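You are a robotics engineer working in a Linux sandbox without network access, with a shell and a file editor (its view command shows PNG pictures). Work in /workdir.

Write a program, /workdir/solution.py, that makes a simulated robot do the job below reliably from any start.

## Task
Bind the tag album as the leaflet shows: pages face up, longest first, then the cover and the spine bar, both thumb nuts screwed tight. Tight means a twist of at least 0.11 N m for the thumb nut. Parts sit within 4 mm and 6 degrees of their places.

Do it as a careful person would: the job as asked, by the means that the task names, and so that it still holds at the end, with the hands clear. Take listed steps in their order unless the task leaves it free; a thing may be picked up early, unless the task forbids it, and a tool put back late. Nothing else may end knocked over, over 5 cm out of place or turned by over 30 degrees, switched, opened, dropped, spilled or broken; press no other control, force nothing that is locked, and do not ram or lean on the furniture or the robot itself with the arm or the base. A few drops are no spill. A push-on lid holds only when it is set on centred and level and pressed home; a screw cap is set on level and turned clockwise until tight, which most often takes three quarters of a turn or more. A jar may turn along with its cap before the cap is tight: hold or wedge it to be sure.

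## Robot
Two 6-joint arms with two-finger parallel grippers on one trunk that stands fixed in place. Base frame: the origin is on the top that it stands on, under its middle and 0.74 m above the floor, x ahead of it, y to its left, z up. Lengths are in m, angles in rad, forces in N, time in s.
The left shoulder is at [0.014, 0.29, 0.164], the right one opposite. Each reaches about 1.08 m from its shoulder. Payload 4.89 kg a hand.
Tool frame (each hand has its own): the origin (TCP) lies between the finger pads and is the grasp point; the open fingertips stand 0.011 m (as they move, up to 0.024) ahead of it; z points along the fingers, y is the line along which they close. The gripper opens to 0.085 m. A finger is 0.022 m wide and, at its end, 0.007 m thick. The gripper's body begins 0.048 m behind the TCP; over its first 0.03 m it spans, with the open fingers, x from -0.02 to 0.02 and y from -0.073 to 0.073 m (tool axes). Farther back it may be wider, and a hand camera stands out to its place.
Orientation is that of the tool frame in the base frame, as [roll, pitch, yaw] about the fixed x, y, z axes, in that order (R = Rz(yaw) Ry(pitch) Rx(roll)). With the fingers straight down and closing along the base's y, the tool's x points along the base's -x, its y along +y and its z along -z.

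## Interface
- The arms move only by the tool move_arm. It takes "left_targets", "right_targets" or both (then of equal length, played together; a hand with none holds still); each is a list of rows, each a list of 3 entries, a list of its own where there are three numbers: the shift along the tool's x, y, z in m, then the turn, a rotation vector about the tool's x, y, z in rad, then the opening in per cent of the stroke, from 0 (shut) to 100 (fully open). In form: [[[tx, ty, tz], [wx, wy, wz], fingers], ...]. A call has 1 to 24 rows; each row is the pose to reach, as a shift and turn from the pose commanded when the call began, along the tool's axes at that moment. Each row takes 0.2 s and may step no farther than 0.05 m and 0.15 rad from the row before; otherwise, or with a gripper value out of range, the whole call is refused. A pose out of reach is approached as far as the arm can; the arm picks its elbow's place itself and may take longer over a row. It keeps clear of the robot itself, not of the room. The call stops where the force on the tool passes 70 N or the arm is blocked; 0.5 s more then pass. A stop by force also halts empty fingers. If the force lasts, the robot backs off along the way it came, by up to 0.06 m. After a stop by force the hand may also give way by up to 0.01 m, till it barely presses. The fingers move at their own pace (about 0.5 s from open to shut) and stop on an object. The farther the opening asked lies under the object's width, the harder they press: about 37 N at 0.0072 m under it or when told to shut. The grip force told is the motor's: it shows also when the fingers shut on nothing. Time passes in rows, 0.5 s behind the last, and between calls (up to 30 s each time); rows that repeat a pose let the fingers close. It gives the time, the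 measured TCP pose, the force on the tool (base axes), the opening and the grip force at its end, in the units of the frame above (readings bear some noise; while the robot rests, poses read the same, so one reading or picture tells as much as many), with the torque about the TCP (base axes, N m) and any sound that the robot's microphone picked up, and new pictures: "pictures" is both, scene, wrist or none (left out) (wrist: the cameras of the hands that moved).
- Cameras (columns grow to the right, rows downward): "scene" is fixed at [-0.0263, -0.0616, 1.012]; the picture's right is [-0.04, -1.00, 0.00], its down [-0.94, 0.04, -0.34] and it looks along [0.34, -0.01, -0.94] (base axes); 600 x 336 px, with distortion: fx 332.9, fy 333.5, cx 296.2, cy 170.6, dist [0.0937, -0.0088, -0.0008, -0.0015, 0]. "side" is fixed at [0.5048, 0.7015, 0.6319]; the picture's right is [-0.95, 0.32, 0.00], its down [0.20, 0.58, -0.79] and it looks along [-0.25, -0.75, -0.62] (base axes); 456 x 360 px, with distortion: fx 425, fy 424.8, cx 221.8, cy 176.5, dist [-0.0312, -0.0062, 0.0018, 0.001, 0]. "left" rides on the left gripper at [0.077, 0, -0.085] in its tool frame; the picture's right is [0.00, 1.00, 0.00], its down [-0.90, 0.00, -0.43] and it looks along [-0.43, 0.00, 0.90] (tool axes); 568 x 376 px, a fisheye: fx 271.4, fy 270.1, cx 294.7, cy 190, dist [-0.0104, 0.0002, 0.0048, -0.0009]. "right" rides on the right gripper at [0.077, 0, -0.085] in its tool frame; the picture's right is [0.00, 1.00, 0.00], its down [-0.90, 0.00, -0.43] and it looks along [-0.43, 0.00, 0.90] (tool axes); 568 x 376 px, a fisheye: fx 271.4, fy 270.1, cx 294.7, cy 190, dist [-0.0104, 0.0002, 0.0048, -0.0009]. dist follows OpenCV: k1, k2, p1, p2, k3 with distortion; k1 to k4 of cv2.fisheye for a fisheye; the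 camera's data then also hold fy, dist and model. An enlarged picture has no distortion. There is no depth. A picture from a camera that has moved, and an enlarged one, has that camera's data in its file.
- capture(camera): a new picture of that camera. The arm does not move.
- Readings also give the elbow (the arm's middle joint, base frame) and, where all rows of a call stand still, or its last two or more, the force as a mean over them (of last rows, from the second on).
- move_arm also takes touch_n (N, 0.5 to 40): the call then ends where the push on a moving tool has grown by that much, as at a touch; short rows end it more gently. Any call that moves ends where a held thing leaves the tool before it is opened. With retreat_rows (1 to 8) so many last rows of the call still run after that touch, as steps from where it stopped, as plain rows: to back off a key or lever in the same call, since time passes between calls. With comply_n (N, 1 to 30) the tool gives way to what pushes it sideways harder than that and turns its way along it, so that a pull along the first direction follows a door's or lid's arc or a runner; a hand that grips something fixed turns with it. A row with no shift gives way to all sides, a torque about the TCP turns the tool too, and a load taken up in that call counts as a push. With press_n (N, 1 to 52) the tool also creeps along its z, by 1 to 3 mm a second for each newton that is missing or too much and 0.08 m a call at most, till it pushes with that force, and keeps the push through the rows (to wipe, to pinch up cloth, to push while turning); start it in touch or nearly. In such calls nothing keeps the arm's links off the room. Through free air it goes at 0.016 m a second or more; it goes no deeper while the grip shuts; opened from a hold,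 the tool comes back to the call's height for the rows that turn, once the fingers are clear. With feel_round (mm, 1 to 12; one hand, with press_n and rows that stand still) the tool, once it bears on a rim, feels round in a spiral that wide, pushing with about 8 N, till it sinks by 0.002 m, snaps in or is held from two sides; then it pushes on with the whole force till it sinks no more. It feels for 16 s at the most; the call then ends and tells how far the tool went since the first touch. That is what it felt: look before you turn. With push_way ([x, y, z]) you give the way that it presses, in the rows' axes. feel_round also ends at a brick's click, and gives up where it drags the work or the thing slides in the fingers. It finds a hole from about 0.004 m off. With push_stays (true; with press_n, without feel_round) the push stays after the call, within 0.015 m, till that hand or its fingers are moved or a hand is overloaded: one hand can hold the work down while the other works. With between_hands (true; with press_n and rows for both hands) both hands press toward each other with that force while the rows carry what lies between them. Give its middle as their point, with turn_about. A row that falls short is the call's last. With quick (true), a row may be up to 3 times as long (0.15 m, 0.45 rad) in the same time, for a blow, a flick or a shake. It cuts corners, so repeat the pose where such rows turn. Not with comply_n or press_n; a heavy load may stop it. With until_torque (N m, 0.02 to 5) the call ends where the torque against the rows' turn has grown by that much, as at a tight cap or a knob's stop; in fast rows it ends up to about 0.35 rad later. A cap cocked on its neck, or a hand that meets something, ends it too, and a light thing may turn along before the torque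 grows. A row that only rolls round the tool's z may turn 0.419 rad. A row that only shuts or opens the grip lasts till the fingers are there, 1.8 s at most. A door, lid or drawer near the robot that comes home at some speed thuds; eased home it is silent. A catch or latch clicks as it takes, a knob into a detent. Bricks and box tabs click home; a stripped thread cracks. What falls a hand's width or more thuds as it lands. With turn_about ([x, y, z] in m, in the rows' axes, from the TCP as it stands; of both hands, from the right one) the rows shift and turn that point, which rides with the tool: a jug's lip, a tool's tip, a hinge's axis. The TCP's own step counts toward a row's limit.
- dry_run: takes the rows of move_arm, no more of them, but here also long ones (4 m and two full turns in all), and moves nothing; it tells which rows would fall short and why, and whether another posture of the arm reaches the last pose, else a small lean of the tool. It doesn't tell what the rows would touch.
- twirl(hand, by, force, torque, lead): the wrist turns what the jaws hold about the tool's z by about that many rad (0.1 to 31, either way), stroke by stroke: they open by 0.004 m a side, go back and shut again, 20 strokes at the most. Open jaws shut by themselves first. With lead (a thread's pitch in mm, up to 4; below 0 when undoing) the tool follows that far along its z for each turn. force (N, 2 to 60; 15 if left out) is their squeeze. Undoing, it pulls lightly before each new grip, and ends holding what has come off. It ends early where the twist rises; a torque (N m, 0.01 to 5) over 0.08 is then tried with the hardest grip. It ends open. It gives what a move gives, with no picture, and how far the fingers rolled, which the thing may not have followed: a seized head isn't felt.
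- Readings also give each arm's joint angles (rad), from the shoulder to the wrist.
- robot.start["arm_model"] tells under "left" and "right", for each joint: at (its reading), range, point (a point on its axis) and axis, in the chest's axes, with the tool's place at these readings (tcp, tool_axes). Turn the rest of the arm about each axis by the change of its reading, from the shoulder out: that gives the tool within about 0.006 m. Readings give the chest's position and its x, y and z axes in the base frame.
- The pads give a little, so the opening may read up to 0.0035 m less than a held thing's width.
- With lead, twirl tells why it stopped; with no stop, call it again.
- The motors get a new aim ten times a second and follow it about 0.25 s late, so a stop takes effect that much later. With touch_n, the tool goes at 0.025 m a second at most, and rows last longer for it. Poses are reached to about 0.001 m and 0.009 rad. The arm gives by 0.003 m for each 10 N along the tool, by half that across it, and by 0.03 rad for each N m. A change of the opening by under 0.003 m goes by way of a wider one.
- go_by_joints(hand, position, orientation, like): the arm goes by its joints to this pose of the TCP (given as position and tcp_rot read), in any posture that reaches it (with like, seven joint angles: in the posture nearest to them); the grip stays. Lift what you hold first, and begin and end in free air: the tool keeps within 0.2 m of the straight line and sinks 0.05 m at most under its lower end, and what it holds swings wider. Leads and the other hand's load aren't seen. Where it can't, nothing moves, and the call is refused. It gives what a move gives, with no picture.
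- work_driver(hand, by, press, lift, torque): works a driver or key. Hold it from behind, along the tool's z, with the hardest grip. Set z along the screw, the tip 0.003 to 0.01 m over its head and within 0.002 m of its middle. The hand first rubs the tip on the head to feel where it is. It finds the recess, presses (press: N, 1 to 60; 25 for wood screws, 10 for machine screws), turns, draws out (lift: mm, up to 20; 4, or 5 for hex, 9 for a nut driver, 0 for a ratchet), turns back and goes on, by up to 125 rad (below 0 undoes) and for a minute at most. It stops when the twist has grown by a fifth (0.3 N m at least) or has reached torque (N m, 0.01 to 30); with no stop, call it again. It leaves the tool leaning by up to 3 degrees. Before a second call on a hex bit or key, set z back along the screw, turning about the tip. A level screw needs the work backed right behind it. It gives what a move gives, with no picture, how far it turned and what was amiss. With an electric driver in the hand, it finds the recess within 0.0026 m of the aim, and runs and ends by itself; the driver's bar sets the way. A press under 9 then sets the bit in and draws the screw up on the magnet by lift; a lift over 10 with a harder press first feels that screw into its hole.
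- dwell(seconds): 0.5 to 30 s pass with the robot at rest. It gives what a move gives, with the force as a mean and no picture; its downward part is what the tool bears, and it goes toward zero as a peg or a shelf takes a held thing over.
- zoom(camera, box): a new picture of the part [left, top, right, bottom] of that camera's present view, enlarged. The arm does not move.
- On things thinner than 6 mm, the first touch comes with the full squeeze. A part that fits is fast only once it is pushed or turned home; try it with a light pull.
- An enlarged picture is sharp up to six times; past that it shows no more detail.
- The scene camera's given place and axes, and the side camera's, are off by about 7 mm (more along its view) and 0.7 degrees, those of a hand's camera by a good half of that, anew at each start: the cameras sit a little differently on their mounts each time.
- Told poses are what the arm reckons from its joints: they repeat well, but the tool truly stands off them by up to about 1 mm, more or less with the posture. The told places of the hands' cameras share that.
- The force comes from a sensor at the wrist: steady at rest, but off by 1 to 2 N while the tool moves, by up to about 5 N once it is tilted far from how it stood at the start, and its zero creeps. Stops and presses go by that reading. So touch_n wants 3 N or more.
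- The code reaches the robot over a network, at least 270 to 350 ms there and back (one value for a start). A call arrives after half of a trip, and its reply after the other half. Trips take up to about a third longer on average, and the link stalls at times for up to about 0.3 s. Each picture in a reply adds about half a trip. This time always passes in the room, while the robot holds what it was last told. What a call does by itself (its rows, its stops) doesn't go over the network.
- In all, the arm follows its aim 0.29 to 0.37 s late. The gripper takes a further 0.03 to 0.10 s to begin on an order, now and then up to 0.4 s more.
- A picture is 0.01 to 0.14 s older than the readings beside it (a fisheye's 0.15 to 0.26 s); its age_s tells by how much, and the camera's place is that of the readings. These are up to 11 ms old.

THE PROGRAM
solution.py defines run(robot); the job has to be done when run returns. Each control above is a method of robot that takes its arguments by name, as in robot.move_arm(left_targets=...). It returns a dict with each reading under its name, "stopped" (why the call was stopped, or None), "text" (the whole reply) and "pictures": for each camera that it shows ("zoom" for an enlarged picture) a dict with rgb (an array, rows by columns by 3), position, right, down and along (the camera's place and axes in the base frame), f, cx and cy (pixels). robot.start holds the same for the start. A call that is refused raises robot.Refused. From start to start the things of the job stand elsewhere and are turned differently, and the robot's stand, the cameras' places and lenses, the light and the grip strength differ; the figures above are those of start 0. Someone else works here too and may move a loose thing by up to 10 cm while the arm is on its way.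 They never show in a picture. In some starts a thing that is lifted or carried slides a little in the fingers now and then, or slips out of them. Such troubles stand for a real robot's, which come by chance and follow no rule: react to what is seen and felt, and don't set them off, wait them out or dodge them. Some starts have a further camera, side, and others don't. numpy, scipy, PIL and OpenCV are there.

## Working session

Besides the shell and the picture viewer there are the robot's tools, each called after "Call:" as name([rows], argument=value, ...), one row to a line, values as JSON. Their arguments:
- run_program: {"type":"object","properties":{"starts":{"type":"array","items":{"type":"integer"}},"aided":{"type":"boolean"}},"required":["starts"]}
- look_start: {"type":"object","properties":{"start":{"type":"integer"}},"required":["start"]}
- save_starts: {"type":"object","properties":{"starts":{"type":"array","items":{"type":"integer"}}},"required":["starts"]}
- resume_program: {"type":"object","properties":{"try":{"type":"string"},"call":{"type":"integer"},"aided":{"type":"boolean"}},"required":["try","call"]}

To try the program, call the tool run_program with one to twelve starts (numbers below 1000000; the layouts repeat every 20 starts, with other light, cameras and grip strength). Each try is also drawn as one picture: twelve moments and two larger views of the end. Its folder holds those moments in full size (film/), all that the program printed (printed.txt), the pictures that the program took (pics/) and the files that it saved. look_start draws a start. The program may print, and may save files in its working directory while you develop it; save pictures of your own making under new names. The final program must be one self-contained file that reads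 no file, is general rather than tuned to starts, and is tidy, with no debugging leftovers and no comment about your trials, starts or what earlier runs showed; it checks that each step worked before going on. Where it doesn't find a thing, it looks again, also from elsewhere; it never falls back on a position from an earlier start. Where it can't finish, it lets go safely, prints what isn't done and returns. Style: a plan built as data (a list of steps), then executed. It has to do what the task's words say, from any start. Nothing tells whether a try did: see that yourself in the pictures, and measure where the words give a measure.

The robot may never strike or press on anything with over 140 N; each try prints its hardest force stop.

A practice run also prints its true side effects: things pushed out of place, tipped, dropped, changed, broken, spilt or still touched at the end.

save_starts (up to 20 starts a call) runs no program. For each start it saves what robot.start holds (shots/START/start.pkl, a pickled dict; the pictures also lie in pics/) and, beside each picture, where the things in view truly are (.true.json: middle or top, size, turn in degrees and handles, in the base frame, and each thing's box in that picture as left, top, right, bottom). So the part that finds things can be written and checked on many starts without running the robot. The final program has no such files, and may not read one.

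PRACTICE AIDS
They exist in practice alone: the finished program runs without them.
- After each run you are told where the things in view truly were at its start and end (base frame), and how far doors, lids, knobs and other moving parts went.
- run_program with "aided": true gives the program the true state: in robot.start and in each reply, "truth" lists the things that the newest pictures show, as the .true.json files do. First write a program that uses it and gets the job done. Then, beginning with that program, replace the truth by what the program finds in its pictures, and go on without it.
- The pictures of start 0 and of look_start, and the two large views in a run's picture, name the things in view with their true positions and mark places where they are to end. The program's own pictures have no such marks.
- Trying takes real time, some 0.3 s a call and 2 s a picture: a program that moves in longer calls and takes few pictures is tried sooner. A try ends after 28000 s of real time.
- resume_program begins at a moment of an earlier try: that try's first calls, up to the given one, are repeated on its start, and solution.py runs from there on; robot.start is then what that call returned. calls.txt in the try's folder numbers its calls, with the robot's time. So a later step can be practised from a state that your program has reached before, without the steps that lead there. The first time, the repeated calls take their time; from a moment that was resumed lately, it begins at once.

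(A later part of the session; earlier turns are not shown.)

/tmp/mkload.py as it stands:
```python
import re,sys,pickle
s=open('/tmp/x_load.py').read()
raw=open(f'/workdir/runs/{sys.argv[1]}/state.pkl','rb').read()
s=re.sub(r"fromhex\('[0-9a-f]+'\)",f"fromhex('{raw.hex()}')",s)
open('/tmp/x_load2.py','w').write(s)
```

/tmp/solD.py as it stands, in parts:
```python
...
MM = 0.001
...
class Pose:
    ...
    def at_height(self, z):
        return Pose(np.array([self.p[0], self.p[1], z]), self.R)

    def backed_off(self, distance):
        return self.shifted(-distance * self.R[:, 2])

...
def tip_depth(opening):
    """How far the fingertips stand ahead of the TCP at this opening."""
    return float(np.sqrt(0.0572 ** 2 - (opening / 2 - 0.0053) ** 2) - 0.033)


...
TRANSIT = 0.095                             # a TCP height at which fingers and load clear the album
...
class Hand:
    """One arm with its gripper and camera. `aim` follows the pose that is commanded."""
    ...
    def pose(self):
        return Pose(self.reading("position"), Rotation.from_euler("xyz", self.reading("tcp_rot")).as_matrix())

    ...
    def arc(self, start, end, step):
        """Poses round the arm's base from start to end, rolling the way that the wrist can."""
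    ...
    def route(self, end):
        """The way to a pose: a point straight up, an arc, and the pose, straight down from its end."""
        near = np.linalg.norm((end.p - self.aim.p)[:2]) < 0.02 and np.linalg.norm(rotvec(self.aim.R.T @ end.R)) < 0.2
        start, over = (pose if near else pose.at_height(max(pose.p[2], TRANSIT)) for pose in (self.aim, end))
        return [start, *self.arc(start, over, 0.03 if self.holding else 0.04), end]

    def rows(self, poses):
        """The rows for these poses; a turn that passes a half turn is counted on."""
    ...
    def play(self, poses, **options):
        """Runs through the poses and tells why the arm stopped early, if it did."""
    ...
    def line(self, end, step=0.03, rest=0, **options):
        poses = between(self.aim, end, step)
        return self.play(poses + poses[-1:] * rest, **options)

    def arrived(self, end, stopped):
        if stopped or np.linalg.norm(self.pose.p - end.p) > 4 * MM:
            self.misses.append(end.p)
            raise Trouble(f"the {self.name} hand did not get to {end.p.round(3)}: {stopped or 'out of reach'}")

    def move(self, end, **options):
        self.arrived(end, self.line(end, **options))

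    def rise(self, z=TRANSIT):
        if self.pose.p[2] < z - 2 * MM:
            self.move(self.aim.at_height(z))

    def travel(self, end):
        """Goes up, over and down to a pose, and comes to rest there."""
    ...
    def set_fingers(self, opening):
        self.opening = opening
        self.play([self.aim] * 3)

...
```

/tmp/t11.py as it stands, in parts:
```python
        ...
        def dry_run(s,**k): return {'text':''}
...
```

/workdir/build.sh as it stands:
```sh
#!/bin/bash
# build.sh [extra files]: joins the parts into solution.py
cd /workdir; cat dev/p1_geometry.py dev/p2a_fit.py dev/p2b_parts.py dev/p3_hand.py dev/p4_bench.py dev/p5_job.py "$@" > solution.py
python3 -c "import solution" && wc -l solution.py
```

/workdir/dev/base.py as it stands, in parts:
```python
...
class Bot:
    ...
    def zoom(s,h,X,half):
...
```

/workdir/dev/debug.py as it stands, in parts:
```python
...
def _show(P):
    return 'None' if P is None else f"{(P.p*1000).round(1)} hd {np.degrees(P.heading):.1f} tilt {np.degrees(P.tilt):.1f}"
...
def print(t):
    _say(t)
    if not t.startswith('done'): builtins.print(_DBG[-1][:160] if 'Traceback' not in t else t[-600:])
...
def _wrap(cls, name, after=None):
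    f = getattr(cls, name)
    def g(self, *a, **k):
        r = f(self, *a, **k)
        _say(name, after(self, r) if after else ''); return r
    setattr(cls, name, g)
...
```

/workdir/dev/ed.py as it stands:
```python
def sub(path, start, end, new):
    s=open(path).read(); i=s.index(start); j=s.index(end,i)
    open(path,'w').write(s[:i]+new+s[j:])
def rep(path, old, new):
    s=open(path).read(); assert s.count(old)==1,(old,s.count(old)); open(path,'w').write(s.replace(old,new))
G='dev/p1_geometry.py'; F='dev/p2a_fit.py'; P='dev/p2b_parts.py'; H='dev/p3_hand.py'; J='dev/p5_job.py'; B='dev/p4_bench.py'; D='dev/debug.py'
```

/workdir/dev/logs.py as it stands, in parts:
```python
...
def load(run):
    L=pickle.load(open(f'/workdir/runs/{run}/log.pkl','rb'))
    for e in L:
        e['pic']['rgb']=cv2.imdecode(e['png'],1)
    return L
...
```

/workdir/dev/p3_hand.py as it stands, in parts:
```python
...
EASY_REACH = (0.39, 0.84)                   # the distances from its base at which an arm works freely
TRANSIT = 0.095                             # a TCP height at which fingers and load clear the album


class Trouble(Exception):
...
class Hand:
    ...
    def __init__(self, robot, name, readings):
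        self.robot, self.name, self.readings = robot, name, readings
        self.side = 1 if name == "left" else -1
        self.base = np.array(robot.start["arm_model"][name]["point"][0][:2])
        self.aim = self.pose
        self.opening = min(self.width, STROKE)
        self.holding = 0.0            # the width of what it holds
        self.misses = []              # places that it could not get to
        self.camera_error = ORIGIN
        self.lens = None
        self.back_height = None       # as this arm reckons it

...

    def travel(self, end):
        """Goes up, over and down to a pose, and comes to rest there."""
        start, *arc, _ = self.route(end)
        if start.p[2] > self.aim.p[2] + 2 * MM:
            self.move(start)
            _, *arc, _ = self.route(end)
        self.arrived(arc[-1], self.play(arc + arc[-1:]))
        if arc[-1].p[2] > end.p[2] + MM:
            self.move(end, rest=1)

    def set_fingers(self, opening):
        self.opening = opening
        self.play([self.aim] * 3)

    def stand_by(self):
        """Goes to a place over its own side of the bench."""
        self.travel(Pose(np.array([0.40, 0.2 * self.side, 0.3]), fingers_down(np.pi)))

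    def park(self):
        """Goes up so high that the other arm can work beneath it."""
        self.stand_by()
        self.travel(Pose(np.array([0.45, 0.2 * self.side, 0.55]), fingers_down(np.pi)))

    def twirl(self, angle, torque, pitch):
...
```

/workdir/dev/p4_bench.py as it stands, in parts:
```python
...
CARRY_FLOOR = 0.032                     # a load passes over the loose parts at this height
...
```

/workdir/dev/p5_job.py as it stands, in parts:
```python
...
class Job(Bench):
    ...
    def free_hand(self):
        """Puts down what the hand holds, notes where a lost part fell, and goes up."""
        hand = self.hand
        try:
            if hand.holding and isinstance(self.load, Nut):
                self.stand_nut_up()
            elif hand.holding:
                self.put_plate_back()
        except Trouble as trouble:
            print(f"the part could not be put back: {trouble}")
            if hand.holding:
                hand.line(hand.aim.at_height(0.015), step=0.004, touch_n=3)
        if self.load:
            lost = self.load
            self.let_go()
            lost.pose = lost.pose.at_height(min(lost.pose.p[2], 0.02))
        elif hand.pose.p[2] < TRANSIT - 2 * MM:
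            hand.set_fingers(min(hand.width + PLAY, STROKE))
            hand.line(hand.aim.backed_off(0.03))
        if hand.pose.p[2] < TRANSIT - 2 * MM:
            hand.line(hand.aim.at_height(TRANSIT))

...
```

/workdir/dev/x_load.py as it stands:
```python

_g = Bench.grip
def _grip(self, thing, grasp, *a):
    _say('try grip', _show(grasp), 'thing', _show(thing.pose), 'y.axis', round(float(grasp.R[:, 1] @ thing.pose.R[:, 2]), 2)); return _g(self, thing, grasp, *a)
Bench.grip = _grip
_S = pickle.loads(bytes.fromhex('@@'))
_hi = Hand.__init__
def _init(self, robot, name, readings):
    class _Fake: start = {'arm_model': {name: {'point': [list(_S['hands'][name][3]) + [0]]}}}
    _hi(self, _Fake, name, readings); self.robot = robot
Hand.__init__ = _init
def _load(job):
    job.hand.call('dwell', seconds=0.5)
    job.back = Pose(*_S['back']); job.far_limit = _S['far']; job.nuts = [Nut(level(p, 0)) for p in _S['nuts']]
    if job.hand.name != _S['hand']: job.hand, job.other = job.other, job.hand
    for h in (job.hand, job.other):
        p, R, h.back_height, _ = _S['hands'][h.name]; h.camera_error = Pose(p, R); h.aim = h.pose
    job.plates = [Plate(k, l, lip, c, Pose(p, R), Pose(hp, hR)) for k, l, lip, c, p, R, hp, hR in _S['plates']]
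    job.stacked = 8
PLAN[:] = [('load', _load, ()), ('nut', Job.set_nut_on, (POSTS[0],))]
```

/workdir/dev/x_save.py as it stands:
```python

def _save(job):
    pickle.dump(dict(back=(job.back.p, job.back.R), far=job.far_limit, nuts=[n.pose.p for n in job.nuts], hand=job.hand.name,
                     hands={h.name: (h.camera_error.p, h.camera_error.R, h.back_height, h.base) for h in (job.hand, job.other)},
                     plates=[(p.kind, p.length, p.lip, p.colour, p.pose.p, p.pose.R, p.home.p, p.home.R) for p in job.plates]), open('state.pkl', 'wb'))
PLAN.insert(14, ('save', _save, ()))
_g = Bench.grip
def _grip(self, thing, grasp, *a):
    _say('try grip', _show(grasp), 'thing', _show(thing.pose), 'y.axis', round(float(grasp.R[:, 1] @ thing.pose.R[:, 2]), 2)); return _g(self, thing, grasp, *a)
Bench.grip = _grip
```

View /workdir/runs/042_start15200/film.png

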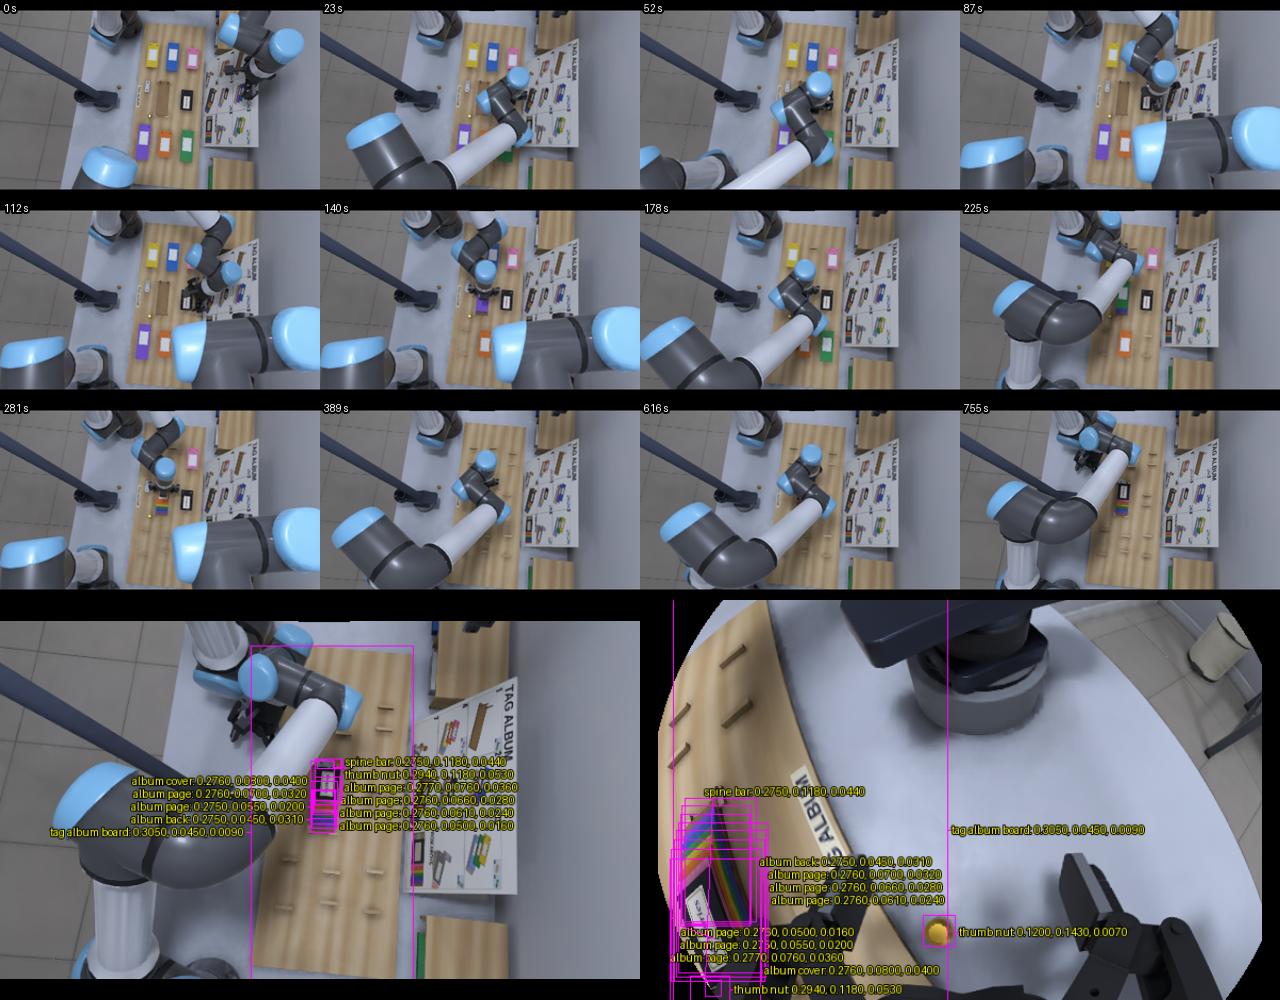

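```bash
cd /workdir && tail -75 runs/042_start15200/calls.txt | awk '{printf "%s:%s:%s  ", $1,$2,$4} END{print ""}'; ls runs/042_start15200/pics | grep png | tail -8; python3 - <<'EOF'
import json,glob
for f in sorted(glob.glob('/workdir/runs/042_start15200/pics/*zoom.json'))[-6:]:
    d=json.load(open(f)); print(f[-14:],d['position'],d['along'],d['right'])
EOF
```

```text
325:656.0:move_arm  326:657.2:move_arm  327:659.1:move_arm  328:660.9:move_arm  329:662.2:move_arm  330:663.4:move_arm  331:664.6:move_arm  332:666.4:move_arm  333:667.6:move_arm  334:668.8:move_arm  335:670.0:move_arm  336:671.7:move_arm  337:673.0:move_arm  338:674.2:move_arm  339:675.4:move_arm  340:677.0:move_arm  341:678.3:move_arm  342:679.5:move_arm  343:680.7:move_arm  344:682.4:move_arm  345:683.6:move_arm  346:684.8:move_arm  347:686.1:move_arm  348:687.7:move_arm  349:688.9:move_arm  350:690.1:move_arm  351:691.3:move_arm  352:692.9:move_arm  353:694.1:move_arm  354:695.3:move_arm  355:696.6:move_arm  356:698.1:move_arm  357:699.4:move_arm  358:700.5:move_arm  359:701.8:move_arm  360:703.4:move_arm  361:704.6:move_arm  362:705.8:move_arm  363:707.0:move_arm  364:708.6:move_arm  365:709.8:move_arm  366:711.0:move_arm  367:712.2:move_arm  368:713.8:move_arm  369:715.1:move_arm  370:716.3:move_arm  371:717.5:move_arm  372:719.1:move_arm  373:720.3:move_arm  374:721.6:move_arm  375:722.8:move_arm  376:724.4:move_arm  377:725.6:move_arm  378:726.8:move_arm  379:727.9:move_arm  380:729.5:move_arm  381:730.7:move_arm  382:732.0:move_arm  383:733.2:move_arm  384:734.8:move_arm  385:736.1:move_arm  386:737.3:move_arm  387:738.5:move_arm  388:740.1:move_arm  389:741.3:move_arm  390:742.5:move_arm  391:743.7:move_arm  392:745.3:move_arm  393:746.6:move_arm  394:747.8:move_arm  395:749.0:move_arm  396:750.6:move_arm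  397:752.0:move_arm  398:753.2:move_arm  399:754.4:move_arm  
315_zoom.png
319_zoom.png
341_zoom.png
352_zoom.png
353_zoom.png
356_zoom.png
357_zoom.png
368_zoom.png
/341_zoom.json [0.2285, 0.0782, 0.1559] [0.3716, 0.2291, -0.8997] [-0.5176, 0.8556, 0.0041]
/352_zoom.json [0.2776, 0.1417, 0.1794] [0.002, -0.4283, -0.9037] [1.0, -0.0032, 0.0036]
/353_zoom.json [0.2776, 0.1418, 0.1794] [0.002, -0.4283, -0.9037] [1.0, -0.0029, 0.0036]
/356_zoom.json [0.0344, 0.0845, 0.1789] [0.4332, -0.0021, -0.9013] [0.0071, 1.0, 0.0011]
/357_zoom.json [0.0344, 0.0845, 0.1789] [0.4333, -0.0022, -0.9013] [0.0073, 1.0, 0.001]
/368_zoom.json [0.0787, 0.1104, 0.1681] [-0.1366, -0.2143, -0.9671] [-0.8469, 0.5318, 0.0018]
```

```bash
cd /workdir && sed -n 300,326p runs/042_start15200/calls.txt | awk '{printf "%s:%s:%s  ", $1,$2,$4} END{print ""}'
cat > /tmp/x_probe.py <<'EOF'

def run(robot):
    class F: start = {'arm_model': {'right': {'point': [[0.014, -0.29, 0]]}}}
    r = dict(robot.start); r.update(robot.dwell(seconds=0.5))
    h = Hand(F, 'right', r); h.robot = robot
    print(h.pose.p, np.degrees([h.pose.heading, h.pose.tilt]), r['right_joint angles'], r['right_elbow'], r['left_position'], r['left_joint angles'])
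    def dry(name, poses):
        print(name, '|', robot.dry_run(right_targets=h.rows(poses))['text'][:420].replace('\n', ' '))
    a = h.aim
    dry('up', [a.at_height(TRANSIT)])
    dry('back', [a.backed_off(0.03)])
    dry('back, up', [a.backed_off(0.03), a.backed_off(0.03).at_height(TRANSIT)])
    dry('up 0.15', [a.at_height(0.15)])
    h.line(a.backed_off(0.03)); print(h.pose.p, h.readings['text'][-300:])
    h.line(h.aim.at_height(TRANSIT)); print(h.pose.p, h.readings['text'][-300:])
EOF
./build.sh /tmp/x_probe.py
```

```text
300:625.2:dwell  301:626.5:dwell  302:627.9:dwell  303:629.7:move_arm  304:630.9:move_arm  305:632.6:move_arm  306:633.8:move_arm  307:636.9:move_arm  308:637.2:zoom  309:637.8:zoom  310:638.4:dry_run  311:642.0:move_arm  312:642.4:zoom  313:643.0:zoom  314:644.3:dry_run  315:644.6:dry_run  316:645.0:dry_run  317:645.3:dry_run  318:645.7:dry_run  319:646.0:dry_run  320:646.3:dry_run  321:650.1:move_arm  322:651.7:move_arm  323:652.0:zoom  324:654.6:move_arm  325:656.0:move_arm  326:657.2:move_arm  
1684 solution.py
```

Call:
resume_program(try="042_start15200", call=323)

```text
start 15200: the program ran to its end; ended at 657 s after 7 calls; force stops 0; side effects: none; picture: runs/043_start15200/film.png
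truly, at the start (base frame, m): album page middle [0.205, -0.17, 0.019], turned -90.0 degrees; album page middle [0.305, 0.26, 0.019], turned -90.0 degrees; album page middle [0.405, -0.17, 0.019], turned -90.0 degrees; album page middle [0.205, 0.26, 0.019], turned -90.0 degrees; album page middle [0.305, -0.17, 0.019], turned -90.0 degrees; album page middle [0.405, 0.26, 0.019], turned -90.0 degrees; album cover middle [0.39, 0.045, 0.019], turned -90.0 degrees; spine bar middle [0.195, 0.095, 0.019], turned 0.0 degrees; thumb nut middle [0.057, 0.08, 0.007], turned 95.0 degrees; thumb nut middle [0.221, -0.05, 0.015], turned 7.0 degrees; tag album leaflet middle [0.57, 0.045, 0.133], turned -90.0 degrees; orange paper pad middle [0.585, -0.47, 0.013], turned -89.0 degrees; green paper pad middle [0.585, -0.3, 0.008], turned -90.0 degrees; tag album board middle [0.305, 0.045, 0.009], turned -90.0 degrees; album back middle [0.275, 0.045, 0.031], turned -90.0 degrees; white paper pad middle [0.585, 0.39, 0.015], turned -91.0 degrees
truly, at the end (base frame, m): album page middle [0.276, 0.05, 0.016], turned -90.0 degrees; album page middle [0.275, 0.055, 0.02], turned -90.0 degrees; album page middle [0.276, 0.061, 0.024], turned -90.0 degrees; album page middle [0.276, 0.066, 0.028], turned -90.0 degrees; album page middle [0.276, 0.07, 0.032], turned -90.0 degrees; album page middle [0.277, 0.076, 0.036], turned -89.0 degrees; album cover middle [0.276, 0.08, 0.04], turned -89.0 degrees; spine bar middle [0.275, 0.118, 0.044], turned -89.0 degrees; thumb nut middle [0.12, 0.143, 0.007], turned 100.0 degrees; thumb nut middle [0.294, 0.118, 0.053], turned 4.0 degrees; album back middle [0.275, 0.045, 0.031], turned -90.0 degrees; tag album board middle [0.305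, 0.045, 0.009], turned -90.0 degrees
[0.08   0.1132 0.054 ] [-121.98271458  139.66368565] [1.216, 0.627, 0.0, 1.496, 1.431, 1.436, 0.157] [0.1399, -0.1839, 0.5079] [0.4508, 0.2001, 0.5493] [0.209, -0.016, 0.0, 1.044, 1.025, 1.573, 0.206]
up | every row is in reach
back | every row is in reach
back, up | right hand would fall short: row 2 (row 2: the arm would meet the other arm; short by 0.015 m and 0.0 rad; no clear posture reaches the last pose from here; it does with the tool turned by [-0.087, 0.227, -0.122] rad about the base axes)
up 0.15 | every row is in reach
[0.0906 0.1296 0.0764] 0405
right_gripper_force: 0.1
right_joint angles: [1.21, 0.639, 0.0, 1.41, 1.356, 1.442, 0.152]
right_elbow: [0.143, -0.181, 0.5051]
right joints allow a turn about the tool's z of: [0.873, -0.698]
chest position: [0.0001, -0.0, 0.1641]
chest axes: [[1.0, 0.0, 0.0], [0.0, 1.0, 0.0], [0.0, 0.0, 1.0]]
[0.0903 0.1294 0.08  ] t hand out of reach, approached as far as the arm can: row 1 (row 1: the arm would meet the other arm; short by 0.015 m and 0.0 rad)
right joints allow a turn about the tool's z of: [0.873, -0.698]
chest position: [0.0001, -0.0, 0.1641]
chest axes: [[1.0, 0.0, 0.0], [0.0, 1.0, 0.0], [0.0, 0.0, 1.0]]
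```

```bash
cd /workdir && python3 - <<'EOF'
exec(open('dev/ed.py').read())
rep(H,'''TRANSIT = 0.095                             # a TCP height at which fingers and load clear the album
''','''TRANSIT = 0.095                             # a TCP height at which fingers and load clear the album
OPEN_BENCH = 0.22                           # this far ahead, the robot itself is in no upright hand's way
''')
rep(H,'''        self.misses = []              # places that it could not get to
''','''        self.misses = []              # places that it could not get to
        self.stations = []            # poses that it has travelled between
''')
sub(H,'    def travel(','    def set_fingers(','''    def travel(self, end):
        """Goes up, over and down to a pose, and comes to rest there; where the way is barred, it retreats."""
        try:
            self.rise(self.route(end)[0].p[2])
            _, *arc, _ = self.route(end)
            self.stations.append(self.aim)
            self.arrived(arc[-1], self.play(arc + arc[-1:]))
            self.stations.append(self.aim)
            if arc[-1].p[2] > end.p[2] + MM:
                self.move(end, rest=1)
        except Trouble:
            self.retreat()
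            raise

    def retreat(self):
        """Goes back the way it came, until it stands upright over the open bench."""
        while self.stations:
            station = self.stations.pop()
            self.play(self.arc(self.aim, station, 0.03))
            if station.p[0] > OPEN_BENCH and station.p[2] > TRANSIT - 2 * MM and station.tilt > np.pi - 0.1:
                return

''')
rep(J,'''            hand.line(hand.aim.backed_off(0.03))
        if hand.pose''','''            hand.line(hand.aim.backed_off(max(CARRY_FLOOR + tip_depth(0) - hand.pose.p[2], 0)))
        if hand.pose''')
EOF
grep -n "def free_hand" -A 26 dev/p5_job.py; python3 -c "
import numpy as np
print(np.sqrt(0.0572**2-0.0053**2)-0.033)"
```

```text
432:    def free_hand(self):
433-        """Puts down what the hand holds, notes where a lost part fell, and goes up."""
434-        hand = self.hand
435-        try:
436-            if hand.holding and isinstance(self.load, Nut):
437-                self.stand_nut_up()
438-            elif hand.holding:
439-                self.put_plate_back()
440-        except Trouble as trouble:
441-            print(f"the part could not be put back: {trouble}")
442-            if hand.holding:
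443-                hand.line(hand.aim.at_height(0.015), step=0.004, touch_n=3)
444-        if self.load:
445-            lost = self.load
446-            self.let_go()
447-            lost.pose = lost.pose.at_height(min(lost.pose.p[2], 0.02))
448-        elif hand.pose.p[2] < TRANSIT - 2 * MM:
449-            hand.set_fingers(min(hand.width + PLAY, STROKE))
450-            hand.line(hand.aim.backed_off(max(CARRY_FLOOR + tip_depth(0) - hand.pose.p[2], 0)))
451-        if hand.pose.p[2] < TRANSIT - 2 * MM:
452-            hand.line(hand.aim.at_height(TRANSIT))
453-
454-    def recover(self):
455-        self.free_hand()
456-        if self.hand.back_height:
457-            self.locate_album()
458-
0.023953928749472587
```

```bash
cd /workdir && python3 - <<'EOF'
exec(open('dev/ed.py').read())
sub(H,'    def retreat(','    def set_fingers(','''    def retreat(self):
        """Goes back over the places that it came by, until it stands upright over the open bench."""
        while self.stations:
            station = self.stations.pop()
            self.play(self.arc(self.aim, station.at_height(max(station.p[2], TRANSIT)), 0.03))
            if station.p[0] > OPEN_BENCH and station.tilt > np.pi - 0.1:
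                return

''')
EOF
cat > /tmp/x_ret.py <<'EOF'

_wrap(Hand, 'retreat', lambda s, r: _show(s.pose))
EOF
./build.sh dev/debug.py dev/x_save.py /tmp/x_ret.py && sed -i 's/backed_off(max(CARRY_FLOOR + tip_depth(0) - hand.pose.p\[2\], 0))/backed_off(0.03)/' solution.py && grep -n "hand.line(hand.aim.backed_off" solution.py
```

```text
1786 solution.py
1115:            hand.line(hand.aim.backed_off(tip_depth(width) - tip_depth(width + PLAY) + 0.5 * MM))
1633:            hand.line(hand.aim.backed_off(0.03))
```

Call:
run_program(starts=[15200])

```text
start 15200: the program ran to its end; ended at 974 s after 430 calls; force stops 0; side effects: none; picture: runs/044_start15200/film.png
truly, at the start (base frame, m): album page middle [0.205, -0.17, 0.019], turned -90.0 degrees; album page middle [0.305, 0.26, 0.019], turned -90.0 degrees; album page middle [0.405, -0.17, 0.019], turned -90.0 degrees; album page middle [0.205, 0.26, 0.019], turned -90.0 degrees; album page middle [0.305, -0.17, 0.019], turned -90.0 degrees; album page middle [0.405, 0.26, 0.019], turned -90.0 degrees; album cover middle [0.39, 0.045, 0.019], turned -90.0 degrees; spine bar middle [0.195, 0.095, 0.019], turned 0.0 degrees; thumb nut middle [0.057, 0.08, 0.007], turned 95.0 degrees; thumb nut middle [0.221, -0.05, 0.015], turned 7.0 degrees; tag album leaflet middle [0.57, 0.045, 0.133], turned -90.0 degrees; orange paper pad middle [0.585, -0.47, 0.013], turned -89.0 degrees; green paper pad middle [0.585, -0.3, 0.008], turned -90.0 degrees; tag album board middle [0.305, 0.045, 0.009], turned -90.0 degrees; album back middle [0.275, 0.045, 0.031], turned -90.0 degrees; white paper pad middle [0.585, 0.39, 0.015], turned -91.0 degrees
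truly, at the end (base frame, m): album page middle [0.276, 0.051, 0.016], turned -89.0 degrees; album page middle [0.277, 0.056, 0.02], turned -89.0 degrees; album page middle [0.277, 0.061, 0.024], turned -89.0 degrees; album page middle [0.277, 0.066, 0.028], turned -89.0 degrees; album page middle [0.277, 0.071, 0.032], turned -89.0 degrees; album page middle [0.277, 0.076, 0.036], turned -89.0 degrees; album cover middle [0.277, 0.081, 0.04], turned -89.0 degrees; spine bar middle [0.276, 0.119, 0.044], turned -89.0 degrees; thumb nut middle [0.258, 0.119, 0.053], turned -49.0 degrees; thumb nut middle [0.294, 0.119, 0.053], turned -4.0 degrees; green paper pad middle [0.585, -0.3, 0.008], turned -90.0 degrees; tag album leaflet middle [0.57, 0.045, 0.133], turned -90.0 degrees; tag album board middle [0.305, 0.045, 0.009], turned -90.0 degrees; album back middle [0.275, 0.046, 0.031], turned -90.0 degrees; orange paper pad middle [0.585, -0.47, 0.013], turned -89.0 degrees
last: [973s #430] done: take the hand away
```

```bash
cd /workdir && ls keep dev && cat build.sh && wc -l dev/p*.py && uptime && ls /tmp/x_*.py /tmp/mkload.py
```

```text
dev:
base.py
cam.py
collect.py
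debug.py
ed.py
lab.py
logs.py
mont.py
p1_geometry.py
p2a_fit.py
p2b_parts.py
p3_hand.py
p4_bench.py
p5_job.py
x_exp.py
x_feas.py
x_flip.py
x_flip2.py
x_load.py
x_save.py
x_stuck.py
x_torque.py

keep:
d1
d10
d2
d3
d4
d5
d6
d7
d8
d9
draft1.py
solution_024.py
solution_026.py
solution_033.py
solution_038.py
solution_041.py
solution_042.py
#!/bin/bash
# build.sh [extra files]: joins the parts into solution.py
cd /workdir; cat dev/p1_geometry.py dev/p2a_fit.py dev/p2b_parts.py dev/p3_hand.py dev/p4_bench.py dev/p5_job.py "$@" > solution.py
python3 -c "import solution" && wc -l solution.py
  228 dev/p1_geometry.py
  109 dev/p2a_fit.py
  263 dev/p2b_parts.py
  242 dev/p3_hand.py
  341 dev/p4_bench.py
  500 dev/p5_job.py
 1683 total
 11:21:52 up 19:59,  0 users,  load average: 0.10, 0.03, 0.01
/tmp/mkload.py
/tmp/x_load.py
/tmp/x_load2.py
/tmp/x_probe.py
/tmp/x_ret.py
```

```bash
cd /workdir && cat dev/p3_hand.py
```

```text
# ---------------------------------------------------------------- the arms

STROKE = 0.085
SHOULDER_HEIGHT, UPPER_ARM, FOREARM = 0.164, 0.425, 0.392
WRIST_ASIDE, WRIST_AHEAD = 0.133, 0.100     # from the forearm's end to the wrist
HAND_LENGTH = 0.242                         # from the wrist to the TCP
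ROLL_MARGIN = 0.3                           # kept off the ends of the last joint's range
ELBOW_ROOM = 0.045                          # an elbow that stands out farther beside its base may meet a wall
EASY_REACH = (0.39, 0.84)                   # the distances from its base at which an arm works freely
TRANSIT = 0.095                             # a TCP height at which fingers and load clear the album
OPEN_BENCH = 0.22                           # this far ahead, the robot itself is in no upright hand's way


class Trouble(Exception):
    """A step did not work out."""


class Hand:
    """One arm with its gripper and camera. `aim` follows the pose that is commanded."""

    def __init__(self, robot, name, readings):
        self.robot, self.name, self.readings = robot, name, readings
        self.side = 1 if name == "left" else -1
        self.base = np.array(robot.start["arm_model"][name]["point"][0][:2])
        self.aim = self.pose
        self.opening = min(self.width, STROKE)
        self.holding = 0.0            # the width of what it holds
        self.misses = []              # places that it could not get to
        self.stations = []            # poses that it has travelled between
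        self.camera_error = ORIGIN
        self.lens = None
        self.back_height = None       # as this arm reckons it

    # readings

    def reading(self, key):
        return np.array(self.readings[f"{self.name}_{key}"], float)

    @property
    def pose(self):
        return Pose(self.reading("position"), Rotation.from_euler("xyz", self.reading("tcp_rot")).as_matrix())

    @property
    def width(self):
        return float(self.reading("width"))

    def call(self, control, **arguments):
        try:
            reply = getattr(self.robot, control)(**arguments)
        except self.robot.Refused as refusal:
            raise Trouble(f"{control} was refused: {refusal}") from None
        self.readings.update(reply)
        return reply

    # posture

    def wrist(self, pose):
        return pose.backed_off(HAND_LENGTH).p - np.r_[self.base, SHOULDER_HEIGHT]

    def plane(self, pose):
        """The heading of the upper arm and the forearm."""
        wrist = self.wrist(pose)
        return heading_of(wrist) + self.side * np.arcsin(min(1, WRIST_ASIDE / np.linalg.norm(wrist[:2])))

    def roll(self, pose):
        """The tool's heading against the arm's, counted within the last joint's range."""
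        return (heading_of(swing(pose.R[:, 2], -UP) @ pose.R[:, 0]) - self.plane(pose)) % (2 * np.pi)

    def has_room(self, pose):
        """Whether the elbow keeps in beside the arm's base, and the forearm's end well over the bench."""
        ahead, wrist = way(self.plane(pose)), self.wrist(pose)
        pitch = np.arctan2(pose.R[:, 2] @ ahead, -pose.R[2, 2])
        out, up = wrist @ ahead - WRIST_AHEAD * np.cos(pitch), wrist[2] - WRIST_AHEAD * np.sin(pitch)
        span = np.hypot(out, up)
        bend = np.arccos(np.clip((UPPER_ARM ** 2 + span ** 2 - FOREARM ** 2) / (2 * UPPER_ARM * span), -1, 1))
        elbow_out = self.side * ahead[1] * UPPER_ARM * np.cos(np.arctan2(up, out) + bend)
        return elbow_out < ELBOW_ROOM and SHOULDER_HEIGHT + up > 0.11

    def suits(self, pose):
        return ROLL_MARGIN < self.roll(pose) < 2 * np.pi - ROLL_MARGIN and self.has_room(pose)

    def strain(self, point):
        """Zero where the arm works freely; it grows with the distance from there and with each miss."""
        radius = np.linalg.norm(point[:2] - self.base)
        misses = sum(np.linalg.norm((point - miss)[:2]) < 0.05 for miss in self.misses)
        return max(EASY_REACH[0] - radius, radius - EASY_REACH[1], 0) + misses

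    # paths

    def arc(self, start, end, step):
        """Poses round the arm's base from start to end, rolling the way that the wrist can."""
        ends = []
        for pose in (start, end):
            out = pose.p[:2] - self.base
            ends.append(np.r_[np.linalg.norm(out), heading_of(out), pose.p[2], self.plane(pose) + self.roll(pose),
                              rotvec(swing(-UP, pose.R[:, 2]))])
        span = ends[1] - ends[0]
        length = np.linalg.norm([span[0], span[1] * max(ends[0][0], ends[1][0]), span[2]])
        count = int(max(length / step, (abs(span[3]) + np.linalg.norm(span[4:])) / 0.14)) + 1
        poses = []
        for share in np.linspace(0, 1, count + 1)[1:]:
            radius, bearing, z, heading, *lean = ends[0] + share * span
            poses.append(Pose(np.r_[self.base, z] + radius * way(bearing), turn(lean) @ fingers_down(heading)))
        return poses

    def route(self, end):
        """The way to a pose: a point straight up, an arc, and the pose, straight down from its end."""
        near = np.linalg.norm((end.p - self.aim.p)[:2]) < 0.02 and np.linalg.norm(rotvec(self.aim.R.T @ end.R)) < 0.2
        start, over = (pose if near else pose.at_height(max(pose.p[2], TRANSIT)) for pose in (self.aim, end))
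        return [start, *self.arc(start, over, 0.03 if self.holding else 0.04), end]

    def rows(self, poses):
        """The rows for these poses; a turn that passes a half turn is counted on."""
        back, spin, rows = self.aim.inverse(), np.zeros(3), []
        for pose in (back @ pose for pose in poses):
            short = rotvec(pose.R)
            long = short * (1 - 2 * np.pi / (np.linalg.norm(short) + 1e-12))
            spin = long if np.linalg.norm(long - spin) < np.linalg.norm(short - spin) else short
            rows.append([pose.p.tolist(), spin.tolist(), float(np.clip(100 * self.opening / STROKE, 0, 100))])
        return rows

    def reaches(self, path):
        """Whether the arm can follow these poses."""
        if not self.suits(path[-1]) or not all(map(self.has_room, path[1:])):
            return False
        samples = [path[0], *path[-3:0:-(len(path) // 20 + 1)][::-1], *path[-2:]]
        return "fall short" not in self.robot.dry_run(**{f"{self.name}_targets": self.rows(samples)})["text"]

    # motion

    def play(self, poses, **options):
        """Runs through the poses and tells why the arm stopped early, if it did."""
        for first in range(0, len(poses), 24):
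            batch = poses[first:first + 24]
            went = np.linalg.norm(batch[-1].p - self.aim.p) > 2 * MM
            targets = {f"{self.name}_targets": self.rows(batch)}
            stopped = self.call("move_arm", **targets, pictures="none", **options)["stopped"]
            off = batch[-1].inverse() @ self.pose
            if stopped or np.linalg.norm(off.p) > 2.5 * MM:
                self.aim = self.pose
            else:
                self.aim = batch[-1].nudged(0.25 * went * np.r_[off.p, rotvec(off.R)])
            if self.width < self.holding - 2.5 * MM:
                self.holding = 0.0
                raise Trouble("the part slipped out of the fingers")
            if stopped:
                return stopped
        return None

    def line(self, end, step=0.03, rest=0, **options):
        poses = between(self.aim, end, step)
        return self.play(poses + poses[-1:] * rest, **options)

    def arrived(self, end, stopped):
        if stopped or np.linalg.norm(self.pose.p - end.p) > 4 * MM:
            self.misses.append(end.p)
            raise Trouble(f"the {self.name} hand did not get to {end.p.round(3)}: {stopped or 'out of reach'}")

    def move(self, end, **options):
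        self.arrived(end, self.line(end, **options))

    def rise(self, z=TRANSIT):
        if self.pose.p[2] < z - 2 * MM:
            self.move(self.aim.at_height(z))

    def travel(self, end):
        """Goes up, over and down to a pose, and comes to rest there; where the way is barred, it retreats."""
        try:
            self.rise(self.route(end)[0].p[2])
            _, *arc, _ = self.route(end)
            self.stations.append(self.aim)
            self.arrived(arc[-1], self.play(arc + arc[-1:]))
            self.stations.append(self.aim)
            if arc[-1].p[2] > end.p[2] + MM:
                self.move(end, rest=1)
        except Trouble:
            self.retreat()
            raise

    def retreat(self):
        """Goes back over the places that it came by, until it stands upright over the open bench."""
        while self.stations:
            station = self.stations.pop()
            self.play(self.arc(self.aim, station.at_height(max(station.p[2], TRANSIT)), 0.03))
            if station.p[0] > OPEN_BENCH and station.tilt > np.pi - 0.1:
                return

    def set_fingers(self, opening):
        self.opening = opening
        self.play([self.aim] * 3)

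    def stand_by(self):
        """Goes to a place over its own side of the bench."""
        self.travel(Pose(np.array([0.40, 0.2 * self.side, 0.3]), fingers_down(np.pi)))

    def park(self):
        """Goes up so high that the other arm can work beneath it."""
        self.stand_by()
        self.travel(Pose(np.array([0.45, 0.2 * self.side, 0.55]), fingers_down(np.pi)))

    def twirl(self, angle, torque, pitch):
        """Screws in what stands between the fingers, until the twist rises to that torque at the latest."""
        self.call("twirl", hand=self.name, by=angle, force=15, torque=torque, lead=pitch / MM)
        self.aim, self.opening = self.pose, self.width

    def wrench(self, enough):
        """Turns what stands between the fingers clockwise with the hardest grip; gives the twist that it bore.

        The twist swings as the flats of a nut pass the pads, and a single high reading counts for less.
        """
        opening = self.opening
        self.play(self.arc(self.aim, Pose(self.aim.p, fingers_down(self.plane(self.aim) + 2.0)), 0.03))
        zero = np.mean([self.call("dwell", seconds=0.5)[f"{self.name}_torque"][2] for _ in range(3)])
        self.set_fingers(0)
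        highest = borne = 0.0
        for _ in range(12):
            self.play([self.aim.nudged([0, 0, 0, 0, 0, 0.12])])
            twist = self.reading("torque")[2] - zero
            highest, borne = max(highest, twist), max(borne, min(highest, twist), twist - 0.04)
            if borne > enough:
                break
        self.set_fingers(opening)
        return borne

    # camera

    def look(self, points, margin):
        """An enlarged picture of these points and of a margin round them."""
        if not self.lens:
            whole = View(self.call("capture", camera=self.name)["pictures"][self.name], ORIGIN, self.pose, self.width)
            self.lens = whole, self.pose.inverse() @ whole.told
        whole, mount = self.lens
        corners = np.array([[x, y, 0] for x in (-margin, margin) for y in (-margin, margin)])
        region = (np.reshape(points, (-1, 1, 3)) + corners).reshape(-1, 3)
        pixels = whole.project(region, self.pose @ mount @ self.camera_error)
        size = np.array(whole.rgb.shape[1::-1])
        low = np.clip(pixels.min(axis=0), 0, size - 40)
        high = np.clip(pixels.max(axis=0), low + 40, size)
        reply = self.call("zoom", camera=self.name, box=[int(v) for v in np.r_[low, high]])
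        return View(reply["pictures"]["zoom"], self.camera_error, self.pose, self.width)
```

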